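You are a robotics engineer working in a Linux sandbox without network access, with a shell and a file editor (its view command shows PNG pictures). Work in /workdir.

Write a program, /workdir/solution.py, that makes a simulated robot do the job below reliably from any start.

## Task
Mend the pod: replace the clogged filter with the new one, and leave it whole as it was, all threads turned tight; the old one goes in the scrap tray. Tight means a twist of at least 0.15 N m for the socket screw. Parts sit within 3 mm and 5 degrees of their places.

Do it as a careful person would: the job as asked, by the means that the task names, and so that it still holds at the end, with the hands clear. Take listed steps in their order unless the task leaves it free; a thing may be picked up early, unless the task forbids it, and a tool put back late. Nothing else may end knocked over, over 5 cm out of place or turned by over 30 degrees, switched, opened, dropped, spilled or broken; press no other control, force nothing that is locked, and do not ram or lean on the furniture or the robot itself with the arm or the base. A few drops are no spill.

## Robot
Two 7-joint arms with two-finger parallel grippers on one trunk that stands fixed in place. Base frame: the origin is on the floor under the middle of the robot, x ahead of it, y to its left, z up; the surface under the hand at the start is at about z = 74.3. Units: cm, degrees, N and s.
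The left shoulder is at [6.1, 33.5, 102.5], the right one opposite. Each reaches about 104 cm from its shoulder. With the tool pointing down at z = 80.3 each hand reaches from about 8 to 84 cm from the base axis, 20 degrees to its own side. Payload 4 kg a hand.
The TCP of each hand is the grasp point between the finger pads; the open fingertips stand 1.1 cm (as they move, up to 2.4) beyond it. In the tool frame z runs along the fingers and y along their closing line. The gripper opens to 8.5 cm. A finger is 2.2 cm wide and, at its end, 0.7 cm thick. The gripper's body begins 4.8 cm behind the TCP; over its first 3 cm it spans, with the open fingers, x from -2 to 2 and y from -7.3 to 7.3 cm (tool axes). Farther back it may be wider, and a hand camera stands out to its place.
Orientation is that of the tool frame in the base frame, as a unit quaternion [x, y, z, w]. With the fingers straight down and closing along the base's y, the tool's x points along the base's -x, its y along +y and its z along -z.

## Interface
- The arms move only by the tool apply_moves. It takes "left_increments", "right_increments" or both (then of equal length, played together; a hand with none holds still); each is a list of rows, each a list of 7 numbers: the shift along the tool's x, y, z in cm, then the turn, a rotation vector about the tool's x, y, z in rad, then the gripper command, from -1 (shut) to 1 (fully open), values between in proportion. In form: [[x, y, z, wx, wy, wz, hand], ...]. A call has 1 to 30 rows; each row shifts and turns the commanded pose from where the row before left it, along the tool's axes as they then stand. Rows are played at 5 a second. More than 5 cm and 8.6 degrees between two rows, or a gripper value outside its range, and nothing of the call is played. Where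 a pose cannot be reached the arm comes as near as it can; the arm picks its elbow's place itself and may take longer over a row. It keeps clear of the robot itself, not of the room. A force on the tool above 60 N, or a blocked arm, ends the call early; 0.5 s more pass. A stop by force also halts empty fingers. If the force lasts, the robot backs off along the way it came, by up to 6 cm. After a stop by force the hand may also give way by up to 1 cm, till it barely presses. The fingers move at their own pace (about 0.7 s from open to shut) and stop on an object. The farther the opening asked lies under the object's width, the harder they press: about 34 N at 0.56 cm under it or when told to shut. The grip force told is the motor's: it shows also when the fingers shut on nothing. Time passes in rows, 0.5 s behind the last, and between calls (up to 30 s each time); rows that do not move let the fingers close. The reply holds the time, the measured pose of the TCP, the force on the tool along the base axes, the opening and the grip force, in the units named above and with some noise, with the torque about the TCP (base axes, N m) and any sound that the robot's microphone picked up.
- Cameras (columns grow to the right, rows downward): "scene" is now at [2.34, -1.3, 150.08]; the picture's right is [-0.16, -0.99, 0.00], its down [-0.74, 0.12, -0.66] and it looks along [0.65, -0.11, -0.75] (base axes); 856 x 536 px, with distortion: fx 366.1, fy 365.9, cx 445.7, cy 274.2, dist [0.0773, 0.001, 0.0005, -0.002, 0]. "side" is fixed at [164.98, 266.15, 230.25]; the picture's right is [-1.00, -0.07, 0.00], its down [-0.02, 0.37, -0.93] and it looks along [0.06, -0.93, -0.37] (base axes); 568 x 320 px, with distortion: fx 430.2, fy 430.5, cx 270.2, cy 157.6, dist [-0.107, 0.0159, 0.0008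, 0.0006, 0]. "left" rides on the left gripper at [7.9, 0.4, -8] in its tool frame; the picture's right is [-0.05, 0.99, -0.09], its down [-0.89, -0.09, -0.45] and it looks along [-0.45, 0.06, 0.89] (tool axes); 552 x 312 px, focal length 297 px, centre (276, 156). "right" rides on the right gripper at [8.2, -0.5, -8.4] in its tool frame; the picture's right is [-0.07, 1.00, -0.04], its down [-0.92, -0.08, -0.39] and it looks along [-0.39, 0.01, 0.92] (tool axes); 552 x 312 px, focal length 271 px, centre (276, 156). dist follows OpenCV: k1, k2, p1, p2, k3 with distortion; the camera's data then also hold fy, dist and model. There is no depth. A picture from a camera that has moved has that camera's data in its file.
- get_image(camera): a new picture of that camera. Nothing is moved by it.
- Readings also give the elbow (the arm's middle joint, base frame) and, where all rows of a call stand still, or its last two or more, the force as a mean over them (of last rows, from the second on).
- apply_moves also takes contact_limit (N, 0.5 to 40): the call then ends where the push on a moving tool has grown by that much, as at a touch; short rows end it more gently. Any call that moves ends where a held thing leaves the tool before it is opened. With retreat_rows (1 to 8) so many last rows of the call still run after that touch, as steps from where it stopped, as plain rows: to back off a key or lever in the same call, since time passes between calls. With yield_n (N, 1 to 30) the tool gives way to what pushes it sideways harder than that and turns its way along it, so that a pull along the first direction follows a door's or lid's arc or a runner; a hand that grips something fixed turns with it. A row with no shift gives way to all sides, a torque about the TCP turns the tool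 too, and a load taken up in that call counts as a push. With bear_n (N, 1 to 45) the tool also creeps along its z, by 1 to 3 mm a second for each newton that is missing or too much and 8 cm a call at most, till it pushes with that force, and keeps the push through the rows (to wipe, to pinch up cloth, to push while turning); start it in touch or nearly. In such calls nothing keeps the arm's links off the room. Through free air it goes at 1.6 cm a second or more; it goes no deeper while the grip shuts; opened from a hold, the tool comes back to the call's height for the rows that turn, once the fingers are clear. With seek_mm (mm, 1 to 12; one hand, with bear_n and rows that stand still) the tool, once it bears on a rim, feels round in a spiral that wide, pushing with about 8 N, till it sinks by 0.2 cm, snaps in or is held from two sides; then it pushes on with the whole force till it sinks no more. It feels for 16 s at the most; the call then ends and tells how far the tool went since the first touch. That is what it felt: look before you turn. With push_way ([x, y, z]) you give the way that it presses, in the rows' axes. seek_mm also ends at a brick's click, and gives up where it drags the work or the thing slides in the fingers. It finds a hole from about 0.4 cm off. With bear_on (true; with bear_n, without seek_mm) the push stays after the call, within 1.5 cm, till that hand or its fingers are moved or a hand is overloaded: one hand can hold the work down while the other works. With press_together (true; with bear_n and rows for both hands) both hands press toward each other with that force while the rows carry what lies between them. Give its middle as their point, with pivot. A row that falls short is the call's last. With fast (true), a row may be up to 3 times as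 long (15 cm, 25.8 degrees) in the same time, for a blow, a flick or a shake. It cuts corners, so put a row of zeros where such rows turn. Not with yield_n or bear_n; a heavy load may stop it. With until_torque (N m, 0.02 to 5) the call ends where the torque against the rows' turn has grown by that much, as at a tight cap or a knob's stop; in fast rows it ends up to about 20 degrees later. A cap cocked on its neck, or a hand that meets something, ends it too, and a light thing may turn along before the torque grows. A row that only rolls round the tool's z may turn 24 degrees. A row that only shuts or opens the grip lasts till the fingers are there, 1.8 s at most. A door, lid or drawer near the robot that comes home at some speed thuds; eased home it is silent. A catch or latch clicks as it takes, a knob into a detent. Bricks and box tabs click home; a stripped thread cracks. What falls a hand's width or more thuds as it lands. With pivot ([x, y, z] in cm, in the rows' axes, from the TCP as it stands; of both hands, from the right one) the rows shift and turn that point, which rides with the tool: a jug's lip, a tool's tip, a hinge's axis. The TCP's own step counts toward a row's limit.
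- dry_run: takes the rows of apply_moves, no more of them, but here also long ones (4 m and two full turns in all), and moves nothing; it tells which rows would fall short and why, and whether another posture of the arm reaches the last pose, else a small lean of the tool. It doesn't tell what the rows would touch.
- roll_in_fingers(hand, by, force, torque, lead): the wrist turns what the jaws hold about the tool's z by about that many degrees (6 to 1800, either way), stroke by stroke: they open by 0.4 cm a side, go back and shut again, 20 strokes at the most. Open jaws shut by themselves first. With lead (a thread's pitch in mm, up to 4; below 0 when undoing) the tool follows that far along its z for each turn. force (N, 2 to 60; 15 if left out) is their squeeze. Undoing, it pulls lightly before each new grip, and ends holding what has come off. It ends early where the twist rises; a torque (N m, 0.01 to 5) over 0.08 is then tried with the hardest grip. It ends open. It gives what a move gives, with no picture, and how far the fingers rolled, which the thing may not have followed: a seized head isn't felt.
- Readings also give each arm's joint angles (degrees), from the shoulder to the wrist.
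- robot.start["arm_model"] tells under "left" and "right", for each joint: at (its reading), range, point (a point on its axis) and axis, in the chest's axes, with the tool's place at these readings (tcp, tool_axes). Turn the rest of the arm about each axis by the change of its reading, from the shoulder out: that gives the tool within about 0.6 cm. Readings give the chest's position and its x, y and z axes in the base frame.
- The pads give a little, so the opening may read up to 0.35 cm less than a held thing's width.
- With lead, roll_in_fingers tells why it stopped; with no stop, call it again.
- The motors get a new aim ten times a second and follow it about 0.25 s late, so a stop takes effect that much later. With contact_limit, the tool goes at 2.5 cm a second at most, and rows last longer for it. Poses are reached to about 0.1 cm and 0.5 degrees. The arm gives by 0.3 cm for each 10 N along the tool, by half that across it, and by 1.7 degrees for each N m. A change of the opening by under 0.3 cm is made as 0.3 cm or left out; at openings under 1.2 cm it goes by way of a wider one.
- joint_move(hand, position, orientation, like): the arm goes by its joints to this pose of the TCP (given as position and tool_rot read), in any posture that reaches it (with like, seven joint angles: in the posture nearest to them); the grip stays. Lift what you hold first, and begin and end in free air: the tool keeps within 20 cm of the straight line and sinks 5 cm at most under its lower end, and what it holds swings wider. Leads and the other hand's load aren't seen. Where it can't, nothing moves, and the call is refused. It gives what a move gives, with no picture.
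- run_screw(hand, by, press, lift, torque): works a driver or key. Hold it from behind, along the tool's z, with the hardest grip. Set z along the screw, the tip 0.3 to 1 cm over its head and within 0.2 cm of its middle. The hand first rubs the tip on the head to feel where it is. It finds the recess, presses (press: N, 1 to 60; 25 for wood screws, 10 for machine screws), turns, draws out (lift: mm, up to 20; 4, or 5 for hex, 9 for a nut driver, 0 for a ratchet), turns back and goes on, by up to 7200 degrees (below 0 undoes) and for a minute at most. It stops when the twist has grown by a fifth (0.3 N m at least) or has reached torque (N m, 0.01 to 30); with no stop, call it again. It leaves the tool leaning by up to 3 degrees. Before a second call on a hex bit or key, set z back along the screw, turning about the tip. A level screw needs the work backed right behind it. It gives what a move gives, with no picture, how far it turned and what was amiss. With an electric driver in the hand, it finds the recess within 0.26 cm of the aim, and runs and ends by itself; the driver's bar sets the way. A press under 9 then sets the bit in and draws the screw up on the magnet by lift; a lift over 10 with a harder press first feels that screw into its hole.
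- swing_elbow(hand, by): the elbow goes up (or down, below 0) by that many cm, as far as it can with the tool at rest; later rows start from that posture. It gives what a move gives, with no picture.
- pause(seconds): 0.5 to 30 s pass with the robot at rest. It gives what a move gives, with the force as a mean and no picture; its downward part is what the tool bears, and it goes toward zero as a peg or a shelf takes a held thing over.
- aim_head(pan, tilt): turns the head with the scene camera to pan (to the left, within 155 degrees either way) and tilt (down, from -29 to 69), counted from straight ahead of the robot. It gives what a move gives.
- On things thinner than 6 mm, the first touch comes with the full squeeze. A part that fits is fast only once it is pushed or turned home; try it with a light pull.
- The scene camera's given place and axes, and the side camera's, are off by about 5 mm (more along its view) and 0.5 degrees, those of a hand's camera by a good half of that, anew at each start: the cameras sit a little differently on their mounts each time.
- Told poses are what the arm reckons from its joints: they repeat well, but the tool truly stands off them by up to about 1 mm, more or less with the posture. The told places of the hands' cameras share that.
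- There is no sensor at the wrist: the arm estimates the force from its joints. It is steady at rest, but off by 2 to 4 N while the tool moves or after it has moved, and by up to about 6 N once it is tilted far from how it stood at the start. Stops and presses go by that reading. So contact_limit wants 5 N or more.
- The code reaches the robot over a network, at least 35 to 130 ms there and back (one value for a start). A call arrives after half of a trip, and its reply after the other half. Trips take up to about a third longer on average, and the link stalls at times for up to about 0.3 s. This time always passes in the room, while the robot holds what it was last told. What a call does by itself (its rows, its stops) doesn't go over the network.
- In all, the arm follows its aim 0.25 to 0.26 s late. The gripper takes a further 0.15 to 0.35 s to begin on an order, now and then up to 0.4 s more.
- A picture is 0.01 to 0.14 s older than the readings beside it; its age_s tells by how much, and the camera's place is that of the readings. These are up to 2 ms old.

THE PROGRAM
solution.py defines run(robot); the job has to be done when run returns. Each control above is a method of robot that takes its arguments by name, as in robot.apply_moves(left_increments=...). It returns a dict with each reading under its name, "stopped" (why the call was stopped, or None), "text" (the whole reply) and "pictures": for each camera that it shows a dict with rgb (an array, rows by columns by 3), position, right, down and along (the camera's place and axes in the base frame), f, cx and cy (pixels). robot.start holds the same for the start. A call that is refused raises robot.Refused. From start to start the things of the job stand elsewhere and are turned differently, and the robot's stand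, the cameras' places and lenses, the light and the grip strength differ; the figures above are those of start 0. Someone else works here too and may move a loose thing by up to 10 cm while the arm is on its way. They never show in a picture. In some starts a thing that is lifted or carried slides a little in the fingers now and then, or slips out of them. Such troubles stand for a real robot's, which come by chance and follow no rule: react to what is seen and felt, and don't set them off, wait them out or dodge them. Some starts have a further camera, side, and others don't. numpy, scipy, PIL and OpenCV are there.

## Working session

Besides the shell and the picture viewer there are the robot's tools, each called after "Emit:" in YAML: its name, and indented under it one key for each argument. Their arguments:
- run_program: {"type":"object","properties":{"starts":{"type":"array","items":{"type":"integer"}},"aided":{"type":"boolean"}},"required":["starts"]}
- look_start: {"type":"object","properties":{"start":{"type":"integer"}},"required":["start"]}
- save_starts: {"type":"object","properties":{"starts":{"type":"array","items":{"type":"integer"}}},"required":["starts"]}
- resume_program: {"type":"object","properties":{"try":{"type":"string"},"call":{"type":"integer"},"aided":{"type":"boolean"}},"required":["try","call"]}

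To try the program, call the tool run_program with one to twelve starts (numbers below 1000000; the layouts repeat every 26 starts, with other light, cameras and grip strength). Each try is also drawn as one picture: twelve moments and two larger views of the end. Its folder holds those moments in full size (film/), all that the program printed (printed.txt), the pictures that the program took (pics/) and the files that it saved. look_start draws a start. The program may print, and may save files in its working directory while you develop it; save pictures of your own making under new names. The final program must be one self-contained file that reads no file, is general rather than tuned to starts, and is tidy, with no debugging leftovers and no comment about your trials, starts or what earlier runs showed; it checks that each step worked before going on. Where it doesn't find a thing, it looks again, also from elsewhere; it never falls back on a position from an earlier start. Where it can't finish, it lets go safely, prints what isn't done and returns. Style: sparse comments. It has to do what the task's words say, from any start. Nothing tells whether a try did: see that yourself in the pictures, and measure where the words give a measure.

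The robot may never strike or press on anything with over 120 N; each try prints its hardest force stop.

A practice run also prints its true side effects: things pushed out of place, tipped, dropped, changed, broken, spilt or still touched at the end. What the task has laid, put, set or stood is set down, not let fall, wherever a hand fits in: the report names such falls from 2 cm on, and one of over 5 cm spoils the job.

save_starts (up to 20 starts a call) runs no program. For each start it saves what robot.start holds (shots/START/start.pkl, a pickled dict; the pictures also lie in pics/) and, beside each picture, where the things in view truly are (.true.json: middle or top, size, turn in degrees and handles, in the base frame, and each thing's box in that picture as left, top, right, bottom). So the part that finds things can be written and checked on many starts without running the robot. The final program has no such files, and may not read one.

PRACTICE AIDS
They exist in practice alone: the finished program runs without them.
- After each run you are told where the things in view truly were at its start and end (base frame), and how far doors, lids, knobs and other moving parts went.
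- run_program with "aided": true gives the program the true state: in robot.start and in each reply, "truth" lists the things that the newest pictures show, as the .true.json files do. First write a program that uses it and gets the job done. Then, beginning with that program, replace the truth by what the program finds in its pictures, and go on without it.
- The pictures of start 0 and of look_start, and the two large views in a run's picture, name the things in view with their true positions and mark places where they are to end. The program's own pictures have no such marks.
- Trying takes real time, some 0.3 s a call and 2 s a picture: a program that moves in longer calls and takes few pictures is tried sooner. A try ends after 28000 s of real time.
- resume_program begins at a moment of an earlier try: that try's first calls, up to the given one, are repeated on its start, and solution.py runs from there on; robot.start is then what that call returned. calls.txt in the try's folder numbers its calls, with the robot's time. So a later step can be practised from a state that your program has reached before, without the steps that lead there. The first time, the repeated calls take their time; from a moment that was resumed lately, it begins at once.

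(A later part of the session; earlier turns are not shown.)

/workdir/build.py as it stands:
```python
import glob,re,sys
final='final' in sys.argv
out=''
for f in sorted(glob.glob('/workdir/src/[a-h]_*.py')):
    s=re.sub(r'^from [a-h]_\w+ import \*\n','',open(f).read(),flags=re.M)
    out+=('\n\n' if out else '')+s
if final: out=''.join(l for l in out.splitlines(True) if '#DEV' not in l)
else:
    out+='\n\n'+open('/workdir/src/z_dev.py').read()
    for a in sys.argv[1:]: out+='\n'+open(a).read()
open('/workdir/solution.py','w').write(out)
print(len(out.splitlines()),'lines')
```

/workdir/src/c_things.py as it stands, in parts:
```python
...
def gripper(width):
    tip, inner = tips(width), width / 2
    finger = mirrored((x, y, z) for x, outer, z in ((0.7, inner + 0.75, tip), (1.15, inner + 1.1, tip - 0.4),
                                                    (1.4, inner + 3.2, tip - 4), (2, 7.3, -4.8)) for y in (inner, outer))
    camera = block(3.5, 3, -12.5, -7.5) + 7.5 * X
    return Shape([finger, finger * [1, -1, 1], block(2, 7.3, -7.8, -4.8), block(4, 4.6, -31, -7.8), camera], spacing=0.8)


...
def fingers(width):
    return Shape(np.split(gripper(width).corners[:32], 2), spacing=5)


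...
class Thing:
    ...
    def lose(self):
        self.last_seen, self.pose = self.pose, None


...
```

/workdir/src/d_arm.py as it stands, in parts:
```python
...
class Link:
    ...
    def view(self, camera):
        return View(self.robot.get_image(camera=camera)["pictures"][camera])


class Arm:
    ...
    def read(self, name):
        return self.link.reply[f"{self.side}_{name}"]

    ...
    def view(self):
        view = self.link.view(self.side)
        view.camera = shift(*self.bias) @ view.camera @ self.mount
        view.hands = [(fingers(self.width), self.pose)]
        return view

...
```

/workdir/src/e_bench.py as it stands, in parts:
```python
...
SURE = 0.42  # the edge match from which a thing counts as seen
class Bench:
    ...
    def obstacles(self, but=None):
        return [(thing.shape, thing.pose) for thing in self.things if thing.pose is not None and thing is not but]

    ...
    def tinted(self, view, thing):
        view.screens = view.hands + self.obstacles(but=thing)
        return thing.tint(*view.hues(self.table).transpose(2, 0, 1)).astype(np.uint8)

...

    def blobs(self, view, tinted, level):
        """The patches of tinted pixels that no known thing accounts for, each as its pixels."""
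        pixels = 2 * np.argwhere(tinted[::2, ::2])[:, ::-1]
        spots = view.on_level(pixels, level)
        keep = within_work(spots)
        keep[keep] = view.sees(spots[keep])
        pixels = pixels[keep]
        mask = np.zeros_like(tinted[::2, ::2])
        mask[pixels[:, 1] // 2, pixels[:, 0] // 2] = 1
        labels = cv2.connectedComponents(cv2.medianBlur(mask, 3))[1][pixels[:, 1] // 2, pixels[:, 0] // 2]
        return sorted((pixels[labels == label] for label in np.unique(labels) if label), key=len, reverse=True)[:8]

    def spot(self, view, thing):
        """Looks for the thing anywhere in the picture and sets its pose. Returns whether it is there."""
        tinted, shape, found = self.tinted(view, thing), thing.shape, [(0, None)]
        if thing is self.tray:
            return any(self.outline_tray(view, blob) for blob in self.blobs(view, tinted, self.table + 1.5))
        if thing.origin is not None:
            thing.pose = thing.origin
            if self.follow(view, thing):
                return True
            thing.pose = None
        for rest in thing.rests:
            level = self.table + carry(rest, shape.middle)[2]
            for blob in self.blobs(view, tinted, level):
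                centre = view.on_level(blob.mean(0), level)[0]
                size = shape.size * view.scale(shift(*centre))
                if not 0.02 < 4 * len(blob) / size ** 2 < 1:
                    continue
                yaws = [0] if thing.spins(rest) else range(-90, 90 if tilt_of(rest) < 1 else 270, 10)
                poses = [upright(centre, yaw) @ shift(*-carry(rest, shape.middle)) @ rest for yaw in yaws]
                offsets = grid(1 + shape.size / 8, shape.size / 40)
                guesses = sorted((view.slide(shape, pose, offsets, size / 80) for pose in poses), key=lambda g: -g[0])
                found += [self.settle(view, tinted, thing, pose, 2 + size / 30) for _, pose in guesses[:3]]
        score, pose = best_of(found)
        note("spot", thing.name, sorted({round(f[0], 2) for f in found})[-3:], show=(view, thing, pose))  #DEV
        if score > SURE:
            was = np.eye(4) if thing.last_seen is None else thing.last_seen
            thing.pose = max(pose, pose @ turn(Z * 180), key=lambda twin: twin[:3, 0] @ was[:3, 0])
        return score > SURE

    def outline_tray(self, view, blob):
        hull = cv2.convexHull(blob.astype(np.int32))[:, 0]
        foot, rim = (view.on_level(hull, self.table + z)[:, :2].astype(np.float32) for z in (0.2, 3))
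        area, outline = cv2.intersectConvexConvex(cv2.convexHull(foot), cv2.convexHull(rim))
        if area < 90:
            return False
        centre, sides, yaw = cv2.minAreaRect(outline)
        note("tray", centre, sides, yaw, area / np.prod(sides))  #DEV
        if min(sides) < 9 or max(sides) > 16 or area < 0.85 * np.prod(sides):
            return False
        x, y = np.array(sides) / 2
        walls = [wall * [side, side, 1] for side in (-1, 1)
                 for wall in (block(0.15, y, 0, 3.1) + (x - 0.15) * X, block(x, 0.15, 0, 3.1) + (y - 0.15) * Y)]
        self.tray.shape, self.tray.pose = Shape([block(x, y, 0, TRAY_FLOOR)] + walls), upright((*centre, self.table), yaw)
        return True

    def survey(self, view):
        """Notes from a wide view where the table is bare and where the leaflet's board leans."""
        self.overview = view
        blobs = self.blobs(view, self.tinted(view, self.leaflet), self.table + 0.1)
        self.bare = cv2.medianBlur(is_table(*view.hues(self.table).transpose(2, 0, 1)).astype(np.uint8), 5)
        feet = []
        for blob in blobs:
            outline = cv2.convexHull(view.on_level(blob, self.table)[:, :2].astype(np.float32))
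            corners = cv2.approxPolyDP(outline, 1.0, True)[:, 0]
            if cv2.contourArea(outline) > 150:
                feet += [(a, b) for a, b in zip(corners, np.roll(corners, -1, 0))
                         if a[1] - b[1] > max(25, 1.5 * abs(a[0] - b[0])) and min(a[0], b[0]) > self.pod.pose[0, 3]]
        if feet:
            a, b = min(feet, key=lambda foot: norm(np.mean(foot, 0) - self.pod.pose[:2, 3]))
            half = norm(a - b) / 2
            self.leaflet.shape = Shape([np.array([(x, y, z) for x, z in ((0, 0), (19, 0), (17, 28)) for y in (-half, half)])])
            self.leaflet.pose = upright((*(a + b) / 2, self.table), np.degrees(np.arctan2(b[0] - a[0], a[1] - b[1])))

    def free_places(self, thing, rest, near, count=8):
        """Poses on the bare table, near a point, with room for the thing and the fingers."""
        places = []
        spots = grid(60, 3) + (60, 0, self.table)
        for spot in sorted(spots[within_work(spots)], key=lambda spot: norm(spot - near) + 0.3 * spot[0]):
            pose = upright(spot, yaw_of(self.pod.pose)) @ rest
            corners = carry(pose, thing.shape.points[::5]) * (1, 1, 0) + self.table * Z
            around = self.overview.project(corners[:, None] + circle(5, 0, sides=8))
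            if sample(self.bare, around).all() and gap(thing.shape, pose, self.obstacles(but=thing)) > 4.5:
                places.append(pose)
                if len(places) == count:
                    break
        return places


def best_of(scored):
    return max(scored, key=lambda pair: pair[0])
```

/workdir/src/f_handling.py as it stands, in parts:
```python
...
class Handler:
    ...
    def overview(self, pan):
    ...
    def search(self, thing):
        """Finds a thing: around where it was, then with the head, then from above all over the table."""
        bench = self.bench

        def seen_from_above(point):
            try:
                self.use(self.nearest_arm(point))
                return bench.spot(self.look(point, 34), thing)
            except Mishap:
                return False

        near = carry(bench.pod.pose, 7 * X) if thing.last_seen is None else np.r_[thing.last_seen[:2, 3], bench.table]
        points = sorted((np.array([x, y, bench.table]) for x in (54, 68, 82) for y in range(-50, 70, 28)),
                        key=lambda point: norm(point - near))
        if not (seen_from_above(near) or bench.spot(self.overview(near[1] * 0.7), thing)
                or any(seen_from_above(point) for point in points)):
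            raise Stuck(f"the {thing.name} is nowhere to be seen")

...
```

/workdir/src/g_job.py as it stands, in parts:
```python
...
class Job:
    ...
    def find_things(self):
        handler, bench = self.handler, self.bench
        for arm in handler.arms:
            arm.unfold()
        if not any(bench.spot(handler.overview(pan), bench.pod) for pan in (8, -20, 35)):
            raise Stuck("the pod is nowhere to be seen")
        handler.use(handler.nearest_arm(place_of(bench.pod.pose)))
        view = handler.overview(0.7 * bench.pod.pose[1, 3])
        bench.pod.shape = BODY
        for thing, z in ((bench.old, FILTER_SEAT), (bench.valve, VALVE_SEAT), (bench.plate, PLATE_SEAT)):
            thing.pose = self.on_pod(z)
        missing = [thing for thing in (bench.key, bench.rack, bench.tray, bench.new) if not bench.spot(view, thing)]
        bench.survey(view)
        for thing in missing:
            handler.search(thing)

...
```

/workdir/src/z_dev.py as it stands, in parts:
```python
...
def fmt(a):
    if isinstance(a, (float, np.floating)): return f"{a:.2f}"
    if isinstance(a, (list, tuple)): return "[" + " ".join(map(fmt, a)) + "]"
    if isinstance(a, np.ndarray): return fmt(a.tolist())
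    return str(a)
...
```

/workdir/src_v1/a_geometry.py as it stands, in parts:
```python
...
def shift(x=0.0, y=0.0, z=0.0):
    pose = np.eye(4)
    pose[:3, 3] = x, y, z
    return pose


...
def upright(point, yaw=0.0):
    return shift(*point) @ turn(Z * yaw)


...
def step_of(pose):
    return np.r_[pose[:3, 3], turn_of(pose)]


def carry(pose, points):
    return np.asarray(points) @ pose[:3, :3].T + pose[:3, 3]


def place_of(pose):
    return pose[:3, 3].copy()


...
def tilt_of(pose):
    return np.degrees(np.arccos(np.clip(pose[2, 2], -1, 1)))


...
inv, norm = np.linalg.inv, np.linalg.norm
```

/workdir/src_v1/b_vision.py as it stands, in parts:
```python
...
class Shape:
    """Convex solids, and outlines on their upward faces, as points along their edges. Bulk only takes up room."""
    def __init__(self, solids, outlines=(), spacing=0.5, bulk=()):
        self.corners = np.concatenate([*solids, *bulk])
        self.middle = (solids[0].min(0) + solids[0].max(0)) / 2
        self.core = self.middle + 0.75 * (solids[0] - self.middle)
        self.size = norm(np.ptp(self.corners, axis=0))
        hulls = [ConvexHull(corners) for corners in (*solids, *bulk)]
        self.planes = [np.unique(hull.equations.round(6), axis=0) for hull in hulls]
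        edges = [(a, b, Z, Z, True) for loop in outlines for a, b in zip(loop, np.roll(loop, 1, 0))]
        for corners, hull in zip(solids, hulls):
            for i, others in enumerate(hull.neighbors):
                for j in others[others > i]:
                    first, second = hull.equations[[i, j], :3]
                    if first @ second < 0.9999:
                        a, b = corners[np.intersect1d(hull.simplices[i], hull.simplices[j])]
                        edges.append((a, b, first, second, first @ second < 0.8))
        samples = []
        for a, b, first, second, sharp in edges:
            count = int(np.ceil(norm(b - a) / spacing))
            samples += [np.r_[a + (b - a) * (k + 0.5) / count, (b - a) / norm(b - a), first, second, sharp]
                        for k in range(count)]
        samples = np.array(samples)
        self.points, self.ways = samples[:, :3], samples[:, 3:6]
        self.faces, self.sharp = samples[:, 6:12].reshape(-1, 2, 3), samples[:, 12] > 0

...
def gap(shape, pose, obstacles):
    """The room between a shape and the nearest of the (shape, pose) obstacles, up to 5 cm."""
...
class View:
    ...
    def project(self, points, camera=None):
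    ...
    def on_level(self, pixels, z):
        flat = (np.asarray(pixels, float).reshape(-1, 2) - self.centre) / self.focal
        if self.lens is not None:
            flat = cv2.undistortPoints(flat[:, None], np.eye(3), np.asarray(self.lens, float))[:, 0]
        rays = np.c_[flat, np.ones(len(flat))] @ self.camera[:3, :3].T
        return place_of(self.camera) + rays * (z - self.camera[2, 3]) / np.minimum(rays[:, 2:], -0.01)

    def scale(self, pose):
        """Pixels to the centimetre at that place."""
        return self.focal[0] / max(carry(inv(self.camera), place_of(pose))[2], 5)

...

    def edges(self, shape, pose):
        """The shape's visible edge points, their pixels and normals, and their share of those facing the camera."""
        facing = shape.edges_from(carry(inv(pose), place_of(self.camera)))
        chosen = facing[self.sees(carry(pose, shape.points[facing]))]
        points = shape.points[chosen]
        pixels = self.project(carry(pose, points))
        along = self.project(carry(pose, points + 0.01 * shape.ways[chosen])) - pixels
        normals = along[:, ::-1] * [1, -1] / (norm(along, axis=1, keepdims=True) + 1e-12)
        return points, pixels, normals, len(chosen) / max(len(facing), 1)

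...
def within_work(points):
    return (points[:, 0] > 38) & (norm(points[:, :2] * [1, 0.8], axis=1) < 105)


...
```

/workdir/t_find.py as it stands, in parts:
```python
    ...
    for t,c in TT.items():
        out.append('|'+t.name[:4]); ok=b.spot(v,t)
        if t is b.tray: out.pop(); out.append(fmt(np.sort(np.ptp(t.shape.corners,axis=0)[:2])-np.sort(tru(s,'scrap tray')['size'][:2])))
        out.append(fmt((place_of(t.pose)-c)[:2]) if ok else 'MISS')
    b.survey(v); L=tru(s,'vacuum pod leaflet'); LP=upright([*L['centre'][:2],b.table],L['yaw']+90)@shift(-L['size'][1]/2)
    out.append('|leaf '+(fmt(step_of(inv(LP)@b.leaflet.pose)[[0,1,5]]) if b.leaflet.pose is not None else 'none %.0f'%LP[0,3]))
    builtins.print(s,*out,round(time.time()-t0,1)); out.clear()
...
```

View /workdir/pics/a.png

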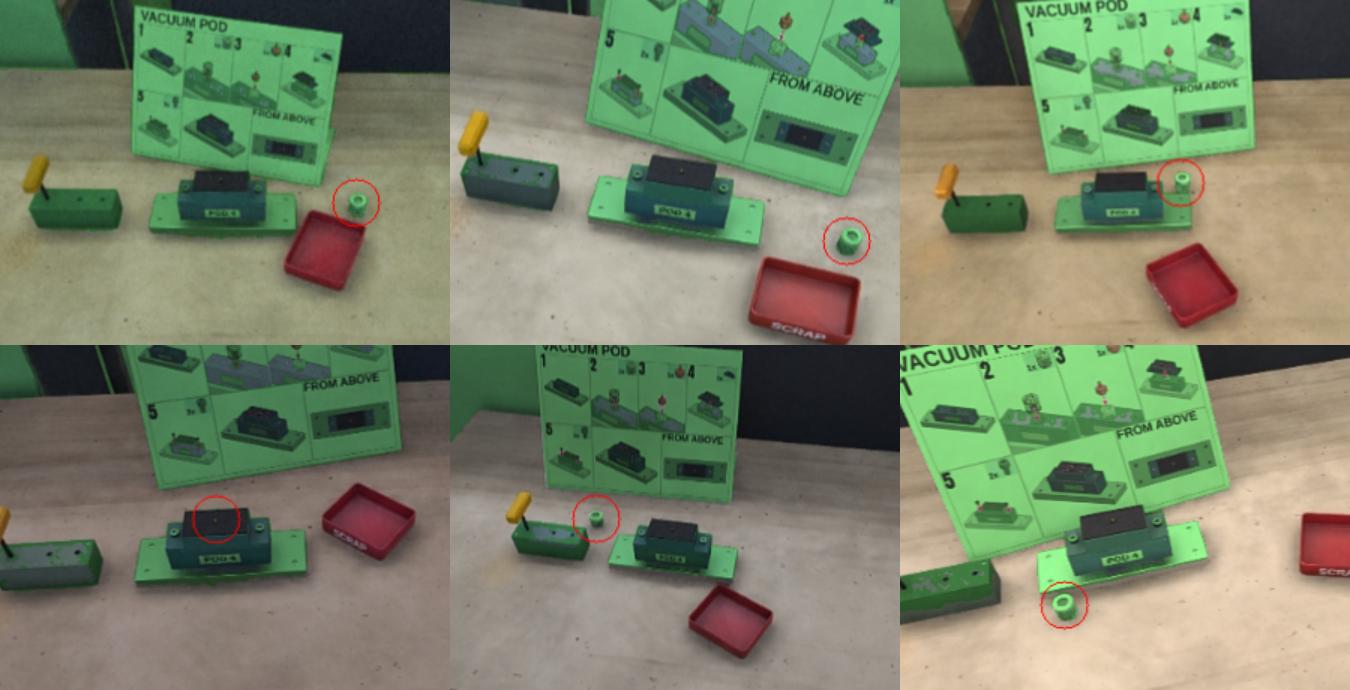

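```bash
cd /workdir && python3 - <<'EOF'
p='src/b_vision.py'; s=open(p).read()
s=s.replace('''        self.corners = np.concatenate([*solids, *bulk])
''','''        self.solids = [*solids, *bulk]
        self.corners = np.concatenate(self.solids)
''').replace("for corners in (*solids, *bulk)]","for corners in self.solids]")
s=s.replace('''    def edges(self, shape, pose):''','''    def silhouette(self, corners):
        outline = cv2.convexHull(self.project(corners).clip(-9999, 9999).round().astype(np.int32))
        return cv2.fillConvexPoly(np.zeros(self.size[::-1], np.uint8), outline, 1)

    def edges(self, shape, pose):''')
s=s.replace("return (points[:, 0] > 38) & (norm(points[:, :2] * [1, 0.8], axis=1) < 105)","return (points[..., 0] > 38) & (abs(points[..., 1]) < 72) & (norm(points[..., :2] * [1, 0.8], axis=-1) < 105)")
open(p,'w').write(s)
p='src/c_things.py'; s=open(p).read()
s=s.replace("Shape(np.split(gripper(width).corners[:32], 2), spacing=5)","Shape(gripper(width).solids[:2], spacing=5)")
open(p,'w').write(s)
p='src/e_bench.py'; s=open(p).read()
a=s.index('    def blobs('); b=s.index('    def spot(')
s=s[:a]+'''    def blobs(self, view, tinted):
        """The patches of tinted pixels that no known thing accounts for, each as its pixels."""
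        mask = cv2.medianBlur(tinted, 3)
        for shape, pose in view.screens:
            for solid in shape.solids:
                covered = view.silhouette(carry(pose, solid))
                if (covered & tinted).sum() > 0.25 * covered.sum():
                    mask &= 1 - cv2.dilate(covered, np.ones((5, 5), np.uint8))
        pixels = np.argwhere(mask)[:, ::-1]
        mask[tuple(pixels[~within_work(view.on_level(pixels, self.table))].T[::-1])] = 0
        _, labels, measures, _ = cv2.connectedComponentsWithStats(cv2.medianBlur(mask, 3))
        largest = 1 + np.argsort(-measures[1:, cv2.CC_STAT_AREA])[:10]
        return [np.argwhere(labels == label)[:, ::-1] for label in largest]

'''+s[b:]
s=s.replace('''        if thing is self.tray:
            return any(self.outline_tray(view, blob) for blob in self.blobs(view, tinted, self.table + 1.5))
''','''        blobs = self.blobs(view, tinted)
        if thing is self.tray:
            return any(self.outline_tray(view, blob) for blob in blobs)
''').replace("for blob in self.blobs(view, tinted, level):","for blob in blobs:").replace("0.02 < 4 * len(blob)","0.02 < len(blob)")
s=s.replace('''        score, pose = best_of(found)
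''','''        others = self.obstacles(but=thing)
        found = [(score - 0.1 * (tilt_of(pose) > 1), pose) for score, pose in found
                 if score > SURE and (thing is self.key or gap(shape, pose, others) > -0.3)]
        score, pose = best_of(found + [(0, None)])
''').replace("thing.shape, [(0, None)]","thing.shape, []")
s=s.replace("self.blobs(view, self.tinted(view, self.leaflet), self.table + 0.1)","self.blobs(view, self.tinted(view, self.leaflet))")
s=s.replace("for z in (0.2, 3))","for z in (0.6, 2.9))").replace("x, y = np.array(sides) / 2\n","x, y = np.array(sides) / 2 + 0.5 / view.scale(shift(*centre, self.table))\n")
open(p,'w').write(s)
p='t_find.py'; s=open(p).read()
s=s.replace("        out.append('|'+t.name[:4]); ok=b.spot(v,t)","        if t is b.new: b.survey(v)\n        out.append('|'+t.name[:4]); ok=b.spot(v,t)").replace("    b.survey(v); L=","    L=")
open(p,'w').write(s)
EOF
python3 build.py && python3 t_find.py 2>&1 | cut -c1-260 | sed 's/0\.\([0-9]\)/.\1/g'
```

```text
1430 lines
1 [.45 .63] [-.78 -.49 .17] |hex  [.34 .35 .53] [.19 -.22] |rack [] MISS |scra [.14 .05] [-.01 .16] |new  [.38 .41 .69] [.12 .06] |leaf [-.11 -.06 -.37] 2.3
     |rack [.44] [.59 -3.98] |hex  [.72] [.03 .06] |scra .75 [-.03 -.01] .67 [.04 -.07] |new  .84 [.08 -.10] [.67 .84] [.08 -.10] 3.8
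10 [.44 .59] [.60 1.18 -.03] |hex  [.58] [-.02 .55] |rack [] MISS |scra [.51 .32] [-.34 -.56] |new  [.52 .53 .75] [-.28 .05] |leaf [-3.28 .14 1.43] 2.4
     |rack [] MISS |hex  [.52 .83] [-.07 -.08] |scra .50 [-.32 .27] .69 [-.09 -.27] |new  .73 [-.06 -.09] [.56 .73] [-.06 -.09] 3.7
0 [.49 .60] [-.37 .63 -.45] |hex  [.33 .49] [.24 -.18] |rack [] MISS |scra [.28 -.05] [-.09 .13] |new  [.33 .59] [-.02 .01] |leaf none 82 1.8
     |rack [] MISS |hex  [.82] [.01 .01] |scra .70 [.17 .04] .62 [.30 -.03] |new  .89 [.15 -.13] [.67 .89] [.15 -.14] 3.1
11 [.48 .66] [-.80 -.41 -.65] |hex  [.38 .39 .55] [.32 -.05] |rack [] MISS |scra [-.03 -.12] [-.37 .27] |new  [] MISS |leaf [.29 .02 -.00] 2.6
     |rack [.47] [.43 -3.95] |hex  [.69] [-.02 .13] |scra .82 [-.04 .00] .74 [.03 -.01] |new  [.35 .58 .92] [.05 -.08] 4.1
12 [.46 .58] [.98 -.24 .04] |hex  [.54] [.01 -.05] |rack [] MISS |scra [.25 .17] [.02 .05] |new  [.36 .40 .67] [.11 .06] |leaf none 77 2.5
     |rack [] MISS |hex  [.71] [-.03 -.06] |scra .66 [.12 -.05] .72 [.02 -.02] |new  .81 [-.02 .05] [.68 .81] [-.02 .05] 3.9
13 [.61] [-.01 -.26 -.36] |hex  [.53] [.51 -.03] |rack [] MISS |scra [.22 .33] [.00 .12] |new  [.40 .42 .55] [-.17 -.19] |leaf [-.10 -.00 -.92] 2.4
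     |rack [] MISS |hex  [.58] [.10 -.06] |scra .60 [-.18 -.08] .64 [.04 .05] |new  .93 [.01 -.16] [.59 .92] [.01 -.16] 3.5
14 [.56 .65] [-.97 .33 -.11] |hex  [.57] [.18 -.07] |rack [] MISS |scra [.18 .22] [-.05 .26] |new  [] MISS |leaf [.14 1.83 -.92] 3.1
     |rack [.42] [.61 -3.95] |hex  [.67] [.04 .05] |scra .74 [-.06 -.00] .71 [-.05 .02] |new  [.61 .92] [.08 -.06] 4.7
15 [.48 .56] [-2.09 .12 -1.13] |hex  [.34 .36 .54] [.33 -.24] |rack [] MISS |scra [.23 -.08] [.43 .45] |new  [.43 .46 .60] [.06 -.08] |leaf [.32 1.94 -1.34] 2.2
     |rack [] MISS |hex  [.66] [.06 .07] |scra .68 [.13 .26] .66 [.08 .13] |new  .91 [.09 -.00] [.61 .91] [.09 -.00] 3.7
2 [.58 .60] [-.63 -.91 -.24] |hex  [.32 .34 .51] [.31 -.41] |rack [] MISS |scra [-.01 -.04] [-.09 .73] |new  [.35 .36 .62] [-.12 .41] |leaf [.51 -.25 -.04] 3.0
     |rack [] MISS |hex  [.78] [-.00 .01] |scra .81 [-.03 -.03] .67 [-.21 .06] |new  .82 [-.03 -.04] [.73 .82] [-.03 -.03] 4.2
3 [.65] [-1.29 -1.21 -.72] |hex  [.33 .36 .54] [.38 -.03] |rack [] MISS |scra [.09 .14] [-.12 .06] |new  [.46 .47 .73] [-.09 -.16] |leaf none 80 2.9
     |rack [.43] [.77 -3.92] |hex  [.78] [.04 .02] |scra .60 [-.35 -.04] .73 [-.26 .27] |new  .90 [-.14 .20] [.67 .90] [-.14 .20] 3.8
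4 [.48 .66] [-.79 -.34 -.06] |hex  [.32 .35 .53] [.12 .19] |rack [] MISS |scra [.52 .51] [.09 -.06] |new  [.40 .48 .69] [.13 .18] |leaf [-1.05 1.47 -3.53] 3.1
     |rack [.44] [.36 -2.75] |hex  [.76] [.02 .10] |scra .51 [-.66 -.13] .61 [-.06 .33] |new  .84 [.16 .04] [.70 .84] [.16 .04] 4.0
5 [.58] [-.24 .33 -.09] |hex  [.32 .36 .52] [.20 -.10] |rack [] MISS |scra [.18 -.08] [.03 .14] |new  [.33 .48] [.11 -.02] |leaf [.44 -.08 -.13] 2.6
     |rack [] MISS |hex  [.77] [.00 .07] |scra .61 [.23 -.34] .61 [-.16 -.29] |new  .94 [-.03 .00] [.58 .94] [-.03 .00] 3.6
7 [.55 .62] [-1.11 .41 -.09] |hex  [.33 .35 .52] [-.04 .22] |rack [] MISS |scra [.43 .37] [.10 -.15] |new  [.47 .48 .71] [.05 .14] |leaf [.11 -.51 .66] 3.0
     |rack [] MISS |hex  [.81] [.01 .07] |scra .54 [.18 -.20] .60 [.19 .05] |new  .93 [.10 .02] [.61 .93] [.10 .02] 4.3
9 [.60] [-1.82 .82 .38] |hex  [.35 .36 .54] [-.10 -.23] |rack [] MISS |scra [.01 -.12] [.23 .45] |new  [.43 .47 .70] [-.03 .03] |leaf [.24 .52 .50] 2.2
     |rack [] MISS |hex  [.78] [.08 -.01] |scra .81 [.01 .05] .70 [-.04 -.07] |new  .82 [-.01 -.02] [.69 .82] [-.01 -.02] 3.4
```

```bash
cd /workdir && python3 - <<'EOF'
p='src/e_bench.py'; s=open(p).read()
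s=s.replace("(thing is self.key or gap(shape, pose, others) > -0.3)","(thing in (self.key, self.rack) or gap(shape, pose, others) > -0.3)")
s=s.replace(" + 0.5 / view.scale(shift(*centre, self.table))","")
a=s.index('        feet = []'); b=s.index('    def free_places(')
s=s[:a]+'''        feet = [(0, None)]
        for blob in blobs:
            lowest = blob[::-1][np.unique(blob[::-1, 0], return_index=True)[1]]
            spots = view.on_level(lowest, self.table)
            for yaw in np.arange(-40, 40, 0.5):
                frame = upright(place_of(self.pod.pose), yaw)
                behind, along = carry(inv(frame), spots).T[:2]
                lines = (abs(behind[:, None] - behind) < 0.4) & (behind > 5) & (behind < 30) & (abs(along) < 40)
                line = lines[lines.sum(1).argmax()]
                if line.sum() > 15 * view.scale(frame):
                    feet.append((line.sum(), (frame @ shift(behind[line].mean()), along[line].min(), along[line].max())))
        if len(feet) > 1:
            self.leaflet.pose, *ends = best_of(feet)[1]
            self.leaflet.shape = Shape([np.array([(x, y, z) for x, z in ((0, 0), (19, 0), (17, 28)) for y in ends])])

'''+s[b:]
open(p,'w').write(s)
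p='t_find.py'; s=open(p).read()
s=s.replace("fmt(step_of(inv(LP)@b.leaflet.pose)[[0,1,5]])","fmt(carry(inv(LP)@b.leaflet.pose,b.leaflet.shape.corners[:2])[:,:2]-np.outer([-1,1],[0,L['size'][0]/2]))")
open(p,'w').write(s)
EOF
python3 build.py && python3 t_find.py 2>&1 | sed 's/0\.\([0-9]\)/.\1/g' | awk -F'|' 'NR%2==1{printf "%s|%s|%s|%s|", substr($1,1,2),$3,$4,$6} NR%2==0{print $2}'
```

```text
1432 lines
1 |rack [.80] [.12 -.17] |scra [-.15 -.24] [-.01 .16] |leaf [[-.13 -.13] [-.13 -.46]] 2.8|rack .85 [.03 .01] [.44 .85] [.03 .01] 
10|rack [.81] [-.10 .40] |scra [.26 .07] [-.34 -.56] |leaf [[.60 -.16] [.60 -3.24]] 2.1|rack .79 [-.05 -.04] [.79] [-.05 -.04] 
0 |rack [.75] [.15 -.12] |scra [.02 -.31] [-.09 .13] |leaf [[.09 -.14] [-.24 -.68]] 2.0|rack .79 [.02 .02] [.79] [.02 .02] 
11|rack [.81] [.21 -.08] |scra [-.28 -.37] [-.37 .27] |leaf [[-.07 .49] [.32 -.05]] 2.6|rack .92 [.03 .02] [.47 .92] [.03 .02] 
12|rack [.77] [.08 -.01] |scra [-.00 -.08] [.02 .05] |leaf [[-.29 .23] [.75 .70]] 3.3|rack .80 [.00 -.07] [.43 .80] [.00 -.06] 
13|rack [.68 .69] [.20 -.01] |scra [-.05 .07] [.00 .12] |leaf [[-.35 .07] [.04 -.54]] 2.8|rack .71 [-.04 .05] [.71] [-.04 .05] 
14|rack [.79] [.13 -.03] |scra [-.07 -.03] [-.05 .26] |leaf [[-.08 .52] [.30 -.22]] 3.2|rack .85 [.01 .01] [.42 .85] [.01 .01] 
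15|rack [.73] [.26 -.11] |scra [-.06 -.37] [.43 .45] |leaf [[-.13 1.10] [1.01 .17]] 2.7|rack .85 [.05 .01] [.85] [.05 .01] 
2 |rack [.76] [.26 -.18] |scra [-.26 -.30] [-.09 .73] |leaf [[.13 .13] [.13 -.62]] 3.1|rack .71 [.02 -.02] [.71] [.02 -.02] 
3 |rack [.82] [.42 -.01] |scra [-.12 -.07] [-.12 .06] |leaf [[.25 -.29] [.25 -.50]] 3.0|rack .88 [.23 .03] [.43 .88] [.23 .03] 
4 |rack [.74] [-.02 .09] |scra [.16 .16] [.09 -.06] |leaf [[.33 .34] [.33 -.19]] 3.1|rack .79 [-.01 .07] [.44 .79] [-.01 .07] 
5 |rack [.77] [.21 -.09] |scra [-.08 -.34] [.03 .14] |leaf [[.21 .14] [.21 -.30]] 2.9|rack .77 [.04 .06] [.77] [.04 .06] 
7 |rack [.78] [-.07 .11] |scra [.18 .12] [.10 -.15] |leaf [[.33 -.28] [-.07 .20]] 3.1|rack .80 [.06 -.01] [.80] [.06 -.01] 
9 |rack [.81] [-.14 -.11] |scra [-.25 -.38] [.23 .45] |leaf [[.19 .94] [.19 .41]] 2.1|rack .73 [-.01 -.03] [.73] [-.01 -.03] 
```

```bash
cd /workdir && python3 - <<'EOF'
p='src/f_handling.py'; s=open(p).read()
s=s.replace('''        near = carry(bench.pod.pose, 7 * X) if''','''        def seen_by_head(pan):
            if not bench.spot(self.overview(pan), thing):
                return False
            thing.lose()
            return seen_from_above(place_of(thing.last_seen))

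        near = carry(bench.pod.pose, 7 * X) if''')
s=s.replace("bench.spot(self.overview(near[1] * 0.7), thing)\n                or any","seen_by_head(near[1] * 0.7) or any")
open(p,'w').write(s)
p='src/e_bench.py'; s=open(p).read()
s=s.replace("if score > SURE and (thing in","if score > SURE + 0.1 * bool(view.hands) and (thing in")
open(p,'w').write(s)
p='src/g_job.py'; s=open(p).read()
s=s.replace('''        missing = [thing for thing in (bench.key, bench.rack, bench.tray, bench.new) if not bench.spot(view, thing)]
        bench.survey(view)
        for thing in missing:
''','''        missing = [thing for thing in (bench.key, bench.rack, bench.tray) if not bench.spot(view, thing)]
        bench.survey(view)
        bench.spot(view, bench.new)
        bench.new.lose()
        for thing in missing + [bench.new]:
''')
open(p,'w').write(s)
EOF
python3 build.py
```

```text
1439 lines
```

Emit:
run_program:
  starts: [0,2,4,6,9,10,12,14]
  aided: true

```text
start 0: the program ran to its end; ended at 576 s after 409 calls; force stops 0; side effects: none; picture: runs/018_start0/film.png
truly, at the start (base frame, cm): new filter middle [67.8, -27.1, 75.8], turned -43.0 degrees; suction plate middle [69.9, -2.7, 82.1], turned -100.0 degrees; socket screw middle [71.0, 3.5, 81.0], turned -100.0 degrees; socket screw middle [68.8, -8.9, 81.0], turned -100.0 degrees; scrap tray top [58.6, -19.1, 74.7], turned 148.0 degrees; scrap tray middle [58.6, -19.1, 75.7], turned 148.0 degrees; tee handle hex key middle [74.6, 27.4, 80.6], turned -100.0 degrees
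truly, at the end (base frame, cm): new filter middle [67.8, -27.1, 75.8], turned -43.0 degrees; suction plate middle [69.9, -2.7, 82.1], turned -100.0 degrees; socket screw middle [71.0, 3.5, 81.5], turned 50.0 degrees; socket screw middle [68.8, -8.9, 81.0], turned -100.0 degrees; scrap tray top [58.6, -19.1, 74.7], turned 148.0 degrees
Trying again: the key does not meet the pod.
Trying again: no hand can take the hex key where it is.
Trying again: no hand can take the hex key where it is.
Trying again: no hand can take the hex key where it is.
Trying again: no hand can take the hex key where it is.
Trying again: no hand can take the hex key where it is.
Stopped: no hand can take the hex key where it is. Not done: undo the screws; take off the suction plate; take off the touch valve; put the clogged filter in the scrap tray; fit the new filter; fit the touch valve; fit the suction plate; tighten the screws and put the key back.
t 576.3 calls 409 cpu 9

start 2: the program ran to its end; ended at 1252 s after 847 calls; force stops 0; side effects: none; picture: runs/018_start2/film.png
truly, at the start (base frame, cm): new filter middle [79.1, -7.3, 76.2], turned 169.0 degrees; suction plate middle [68.0, 16.4, 82.5], turned -75.0 degrees; socket screw middle [66.4, 22.5, 81.4], turned -75.0 degrees; socket screw middle [69.6, 10.3, 81.4], turned -75.0 degrees; scrap tray top [68.5, -17.6, 75.1], turned -71.0 degrees; tee handle hex key middle [59.8, 45.8, 81.0], turned -75.0 degrees; scrap tray middle [68.5, -17.6, 76.2], turned -71.0 degrees
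truly, at the end (base frame, cm): new filter middle [68.0, 16.4, 80.8], turned -174.0 degrees; suction plate middle [68.0, 16.4, 82.5], turned -75.0 degrees; socket screw middle [66.4, 22.5, 81.4], turned -25.0 degrees; socket screw middle [69.6, 10.3, 81.4], turned 25.0 degrees; clogged filter middle [68.5, -17.5, 76.6], turned -71.0 degrees; scrap tray top [68.5, -17.6, 75.1], turned -71.0 degrees; tee handle hex key middle [59.8, 45.8, 81.0], turned -75.0 degrees
Trying again: the new filter is not where it should be.
Trying again: a screw did not run down tight.
Trying again: a screw did not run down tight.
The pod is mended.
t 1252.1 calls 847 cpu 22

start 4: the program ran to its end; ended at 246 s after 157 calls; force stops 0; side effects: pod screw1 was turned back after it was tightened; picture: runs/018_start4/film.png
truly, at the start (base frame, cm): new filter middle [53.7, 17.2, 75.6], turned 99.0 degrees; touch valve middle [67.8, 22.1, 82.5], turned -83.0 degrees; suction plate middle [67.8, 22.1, 81.9], turned -83.0 degrees; socket screw middle [67.0, 28.3, 80.8], turned -83.0 degrees; socket screw middle [68.6, 15.8, 80.8], turned -83.0 degrees; scrap tray top [83.6, -0.2, 74.5], turned -8.0 degrees; tee handle hex key middle [63.4, 52.3, 80.4], turned -83.0 degrees
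truly, at the end (base frame, cm): new filter middle [53.7, 17.2, 75.6], turned 99.0 degrees; suction plate middle [67.8, 22.1, 81.9], turned -83.0 degrees; socket screw middle [67.0, 28.3, 81.2], turned 89.0 degrees; scrap tray top [83.6, -0.2, 74.5], turned -8.0 degrees
Trying again: the hex key slipped out of the fingers.
Trying again: the hex key slipped out of the fingers.
Trying again: the left hand met resistance.
Trying again: the left hand met resistance.
Trying again: the left hand met resistance.
Trying again: the left hand met resistance.
Stopped: the left hand met resistance. Not done: undo the screws; take off the suction plate; take off the touch valve; put the clogged filter in the scrap tray; fit the new filter; fit the touch valve; fit the suction plate; tighten the screws and put the key back.
t 246.3 calls 157 cpu 8

start 6: the program ran to its end; ended at 966 s after 612 calls; force stops 0; side effects: none; picture: runs/018_start6/film.png
truly, at the start (base frame, cm): new filter middle [56.8, -0.8, 74.6], turned -176.0 degrees; suction plate middle [68.1, 23.9, 81.0], turned -87.0 degrees; socket screw middle [67.8, 30.2, 79.9], turned -87.0 degrees; socket screw middle [68.5, 17.6, 79.9], turned -87.0 degrees; scrap tray top [73.4, 2.1, 73.5], turned -81.0 degrees; tee handle hex key middle [65.9, 54.3, 79.4], turned -87.0 degrees
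truly, at the end (base frame, cm): suction plate middle [68.2, 23.9, 81.0], turned -87.0 degrees; socket screw middle [67.8, 30.2, 79.9], turned 64.0 degrees; socket screw middle [68.5, 17.6, 80.4], turned 90.0 degrees; clogged filter middle [73.5, 2.1, 75.0], turned -81.0 degrees; scrap tray top [73.4, 2.1, 73.5], turned -81.0 degrees; tee handle hex key middle [69.2, 54.4, 77.6], turned -102.0 degrees
Trying again: the new filter cannot be put there as it is held.
Trying again: the key could not be turned.
Stopped: the hex key is nowhere to be seen. Not done: tighten the screws and put the key back.
t 966.1 calls 612 cpu 19

start 9: the program ran to its end; ended at 1143 s after 776 calls; force stops 0; side effects: none; picture: runs/018_start9/film.png
truly, at the start (base frame, cm): new filter middle [75.4, 12.7, 75.4], turned 131.0 degrees; suction plate middle [68.4, -3.3, 81.7], turned -95.0 degrees; socket screw middle [68.9, 3.0, 80.6], turned -95.0 degrees; socket screw middle [67.9, -9.6, 80.6], turned -95.0 degrees; scrap tray top [68.3, -26.5, 74.3], turned -69.0 degrees; tee handle hex key middle [70.4, 27.2, 80.2], turned -95.0 degrees; scrap tray middle [68.3, -26.5, 75.3], turned -69.0 degrees
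truly, at the end (base frame, cm): new filter middle [68.4, -3.3, 80.0], turned 127.0 degrees; suction plate middle [68.4, -3.3, 81.7], turned -95.0 degrees; socket screw middle [69.3, 2.7, 81.3], turned 13.0 degrees; socket screw middle [66.5, -19.5, 74.5], turned -85.0 degrees; clogged filter middle [68.4, -26.5, 75.8], turned -69.0 degrees; scrap tray top [68.4, -26.7, 74.3], turned -70.0 degrees
Trying again: the key does not meet the pod.
Trying again: the key does not meet the pod.
Trying again: the key does not meet the pod.
Trying again: the key does not meet the pod.
Trying again: the key does not meet the pod.
Trying again: the key does not meet the pod.
Stopped: the key does not meet the pod. Not done: tighten the screws and put the key back.
t 1143.1 calls 776 cpu 17

start 10: the program ran to its end; ended at 790 s after 474 calls; force stops 0; side effects: none; picture: runs/018_start10/film.png
truly, at the start (base frame, cm): new filter middle [64.3, 1.4, 75.6], turned 146.0 degrees; suction plate middle [70.6, -9.2, 81.9], turned -98.0 degrees; socket screw middle [71.5, -3.0, 80.8], turned -98.0 degrees; socket screw middle [69.6, -15.5, 80.8], turned -98.0 degrees; scrap tray top [58.1, -42.1, 74.5], turned -119.0 degrees; tee handle hex key middle [74.6, 21.0, 80.4], turned -98.0 degrees; scrap tray middle [58.1, -42.1, 75.6], turned -119.0 degrees
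truly, at the end (base frame, cm): new filter middle [64.3, 1.4, 75.6], turned 146.0 degrees; suction plate middle [70.6, -9.2, 81.9], turned -99.0 degrees; socket screw middle [71.5, -3.0, 81.3], turned 142.0 degrees; socket screw middle [69.6, -15.5, 80.8], turned -98.0 degrees; scrap tray top [58.1, -42.1, 74.5], turned -119.0 degrees; scrap tray middle [58.1, -42.1, 75.6], turned -119.0 degrees
Trying again: the key does not meet the pod.
Stopped: the hex key is nowhere to be seen. Not done: undo the screws; take off the suction plate; take off the touch valve; put the clogged filter in the scrap tray; fit the new filter; fit the touch valve; fit the suction plate; tighten the screws and put the key back.
t 789.6 calls 474 cpu 11

start 12: the program ran to its end; ended at 1316 s after 863 calls; force stops 0; side effects: none; picture: runs/018_start12/film.png
truly, at the start (base frame, cm): new filter middle [61.0, -4.9, 76.4], turned 66.0 degrees; suction plate middle [67.3, 13.7, 82.7], turned -83.0 degrees; socket screw middle [66.5, 20.0, 81.6], turned -83.0 degrees; socket screw middle [68.2, 7.5, 81.6], turned -83.0 degrees; scrap tray top [67.4, -20.4, 75.3], turned -125.0 degrees; tee handle hex key middle [62.9, 43.9, 81.2], turned -83.0 degrees; scrap tray middle [67.4, -20.4, 76.5], turned -125.0 degrees; vacuum pod leaflet middle [86.3, 25.5, 87.4], turned -94.0 degrees
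truly, at the end (base frame, cm): new filter middle [67.4, 13.7, 81.0], turned 74.0 degrees; suction plate middle [67.3, 13.7, 82.7], turned -83.0 degrees; socket screw middle [66.8, 20.2, 82.2], turned 139.0 degrees; socket screw middle [68.2, 7.5, 82.1], turned 10.0 degrees; clogged filter middle [67.4, -20.4, 76.8], turned -34.0 degrees; scrap tray top [67.4, -20.4, 75.3], turned -125.0 degrees; tee handle hex key middle [62.9, 43.9, 81.2], turned -83.0 degrees
Trying again: the key does not go into the socket.
Trying again: the key does not meet the pod.
Trying again: the key does not meet the pod.
Trying again: the key does not meet the pod.
Trying again: a screw's head is not felt where it should be.
Trying again: a screw's head is not felt where it should be.
Trying again: a screw's head is not felt where it should be.
Stopped: a screw's head is not felt where it should be. Not done: tighten the screws and put the key back.
t 1316.0 calls 863 cpu 21

start 14: the program ran to its end; ended at 1377 s after 938 calls; force stops 0; side effects: none; picture: runs/018_start14/film.png
truly, at the start (base frame, cm): new filter middle [71.8, 25.8, 75.4], turned -16.0 degrees; suction plate middle [64.2, 23.2, 81.7], turned -81.0 degrees; socket screw middle [63.3, 29.5, 80.6], turned -81.0 degrees; socket screw middle [65.2, 17.0, 80.6], turned -81.0 degrees; scrap tray top [73.4, 0.7, 74.3], turned -122.0 degrees; tee handle hex key middle [59.2, 53.3, 80.2], turned -81.0 degrees
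truly, at the end (base frame, cm): new filter middle [64.3, 23.2, 80.0], turned -7.0 degrees; suction plate middle [64.2, 23.2, 81.7], turned -81.0 degrees; socket screw middle [63.3, 29.5, 80.6], turned -87.0 degrees; socket screw middle [65.2, 17.0, 80.6], turned -110.0 degrees; clogged filter middle [73.4, 0.6, 75.8], turned -32.0 degrees; scrap tray top [73.4, 0.7, 74.3], turned -122.0 degrees; tee handle hex key middle [59.2, 53.3, 80.2], turned -81.0 degrees
Trying again: a screw did not run down tight.
The pod is mended.
t 1377.0 calls 938 cpu 19
```

```bash
cd /workdir && cat > lg.sh <<'EOF'
#!/bin/bash
# lg.sh run start from to [exclude-regex] [file]
d=$(ls -d /workdir/runs/$(printf %03d $1)_*start$2 /workdir/runs/$(printf %03d $1)_*start$2_* 2>/dev/null | head -1)
awk -v a=$3 -v b=$4 '{n=($1=="PRINT")?$2:$1} n>=a && n<=b' $d/${6:-log}.txt | grep -Ev "${5:-^$}" | sed -E 's/^([0-9]+) [0-9.]+ /\1 /; s/([^0-9])0\.([0-9])/\1.\2/g; s/-\.00/0/g; s/([ \[])\.00/\10/g; s/, / /g' | cut -c1-${W:-150}
EOF
chmod +x lg.sh; ./lg.sh 18 0 20 100; echo ...; ./lg.sh 18 0 300 400 | grep -v "peck 0 16\|stroke"
```

```text
21 follow rack .86 [-.20 .09 0 0 0 .34] #8
24 follow rack .92 [.01 0 0 0 0 -.05] #9
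25 follow hex key .77 [0 0 0 -.32 -.05 -.05] ERR [.18 -.05 -.06] yaw -9.9/-10.0 tilt .3/0 #10
25 STEP undo the screws
25 key plan 19.06 [[-4.41 -23.64 0] -3.34 -6.46]
27 follow hex key .79 [0 0 0 -.02 -.22 .03] ERR [.16 -.05 -.06] yaw -9.8/-10.0 tilt .4/0 #11
30 follow hex key .85 [0 0 0 .03 .17 .09] ERR [.17 -.05 -.06] yaw -9.7/-10.0 tilt .3/0 #12
33 taken 2.20 33.50 ERR [.17 -.18 -.06] yaw -10.1/-10.0 tilt .8/0 #13
36 gauge [.76 .76 .80 .80 .80 .79] [.04 -.08 0] ERR [.11 -.09 .04] yaw -89.9/-90.0 tilt .1/0 #14
40 approach 270 390 0 -.04 ERR [1.21 -.32 -1.31] yaw -90.1/-90.0 tilt .1/0
42 peck 0 66 .01 [0 0] [0 -.14]
45 peck 1 66 .45 [-.04 .04] [0 -.06]
46 stroke .44 -.04 [.90 -1.30 -2.50] [-.04 -.24 .03]
49 peck 0 16.00 .45 [0 0] [-.01 -.07]
50 stroke .43 -.02 [1.50 -.10 -1.40] [-.18 -.06 -.15]
53 peck 0 16.00 -.03 [0 0] [.06 .01]
56 peck 1 16.00 .45 [-.04 .04] [.01 -.12]
57 stroke .43 .02 [2.10 .10 -1.80] [-.26 -.28 -.06]
60 peck 0 16.00 .44 [0 0] [.02 -.12]
61 stroke .44 .06 [2.70 -1.20 -1.50] [-.21 -.31 .05]
64 peck 0 16.00 -.03 [0 0] [-.01 .07]
67 peck 1 16.00 -.05 [-.04 .04] [0 .11]
70 SLID [.74 .74 .80 .78 .77 .81] [.07 -.13 0] ERR [.14 -.09 .07] yaw -90.0/-90.0 tilt .2/1 #15
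70 hold ERR [.14 -.11 .05] yaw -90.0/-90.0 tilt .3/1
72 gauge [.77 .77 .81 .80 .78 .81] [-.02 .06 0] ERR [.13 -.15 .04] yaw -90.0/-90.0 tilt .2/1 #16
76 approach 270 390 .10 .15 ERR [1.20 -.45 -1.11] yaw -90.1/-90.0 tilt .4/1
78 peck 2 16.00 0 [.01 -.08] [.02 .06]
81 peck 3 16.00 0 [.06 .08] [.03 .04]
84 peck 4 16.00 -.03 [-.12 -.02] [-.06 .05]
87 peck 5 16.00 .01 [.11 -.07] [.05 .04]
90 peck 6 16.00 .02 [-.04 .14] [.04 .05]
93 peck 7 16.00 0 [-.07 -.14] [0 .04]
96 peck 8 66 .47 [0 0] [.10 -.02]
97 stroke .44 .15 [-.60 1.60 1.40] [-.02 -.32 -.13]
100 peck 0 16.00 0 [0 0] [-.01 .04]
...
300 rim 4.15 [-.09 -.18 0]
303 rim 4.14 [.20 .07 0]
306 rim 4.14 [-.21 .09 0]
309 rim 4.14 [.10 -.21 0]
311 rim 4.15 [.07 .24 0]
314 rim 4.13 [-.22 -.13 0]
317 rim 4.13 [.26 -.06 0]
319 rim 4.14 [-.16 .23 0]
322 rim 4.13 [-.04 -.29 0]
324 rim 4.15 [.23 .19 0]
327 rim 4.15 [-.31 .01 0]
330 rim 4.11 [.23 -.22 0]
332 rim 4.13 [-.02 .33 0]
334 rim 4.14 [-.21 -.26 0]
337 rim 4.14 [.34 .05 0]
340 rim 4.13 [-.29 .20 0]
343 rim 4.13 [.08 -.35 0]
346 rim 4.11 [.18 .32 0]
349 rim 4.10 [-.36 -.11 0]
351 rim 4.13 [.35 -.16 0]
354 rim 4.11 [-.15 .36 0]
357 rim 4.11 [-.13 -.37 0]
359 rim 4.12 [.36 .19 0]
361 rim 4.13 [-.40 .10 0]
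364 rim 4.12 [.23 -.35 0]
367 rim 4.10 [.07 .42 0]
370 rim 4.09 [-.34 -.26 0]
372 rim 4.11 [.44 -.04 0]
375 rim 4.10 [-.30 .33 0]
377 rim 4.11 [0 -.45 0]
380 rim 4.09 [.31 .34 0]
382 rim 4.10 [-.46 -.04 0]
385 rim 4.09 [.37 -.28 0]
388 reply creep [stopped in row 9 (left hand): the force on the tool changed by as much as was asked; the commanded pose now lies on the row's line as
391 reply set_fingers [heard: thud]
394 follow hex key -.01 [0 0 0 -.83 .42 3.60] ERR [19.93 3.42 5.14] yaw -6.1/235.0 tilt 1.2/90 #27
394 spot hex key [.63] ERR [-.01 -.18 -.33] yaw -126.8/235.0 tilt 86.0/90 #28
PRINT 394 Trying again: no hand can take the hex key where it is.
397 follow hex key .05 [0 0 0 -1.94 .46 3.84] ERR [19.94 3.53 5.14] yaw -5.9/235.0 tilt 2.3/90 #29
397 spot hex key [.44 .66] ERR [.04 -.05 -.33] yaw -125.6/235.0 tilt 86.0/90 #30
PRINT 397 Trying again: no hand can take the hex key where it is.
400 follow hex key .03 [0 0 0 -1.92 .04 5.21] ERR [19.90 3.54 5.14] yaw -4.5/235.0 tilt 2.2/90 #31
400 spot hex key [.46 .67] ERR [0 -.12 -.33] yaw -125.9/235.0 tilt 86.0/90 #32
PRINT 400 Trying again: no hand can take the hex key where it is.
```

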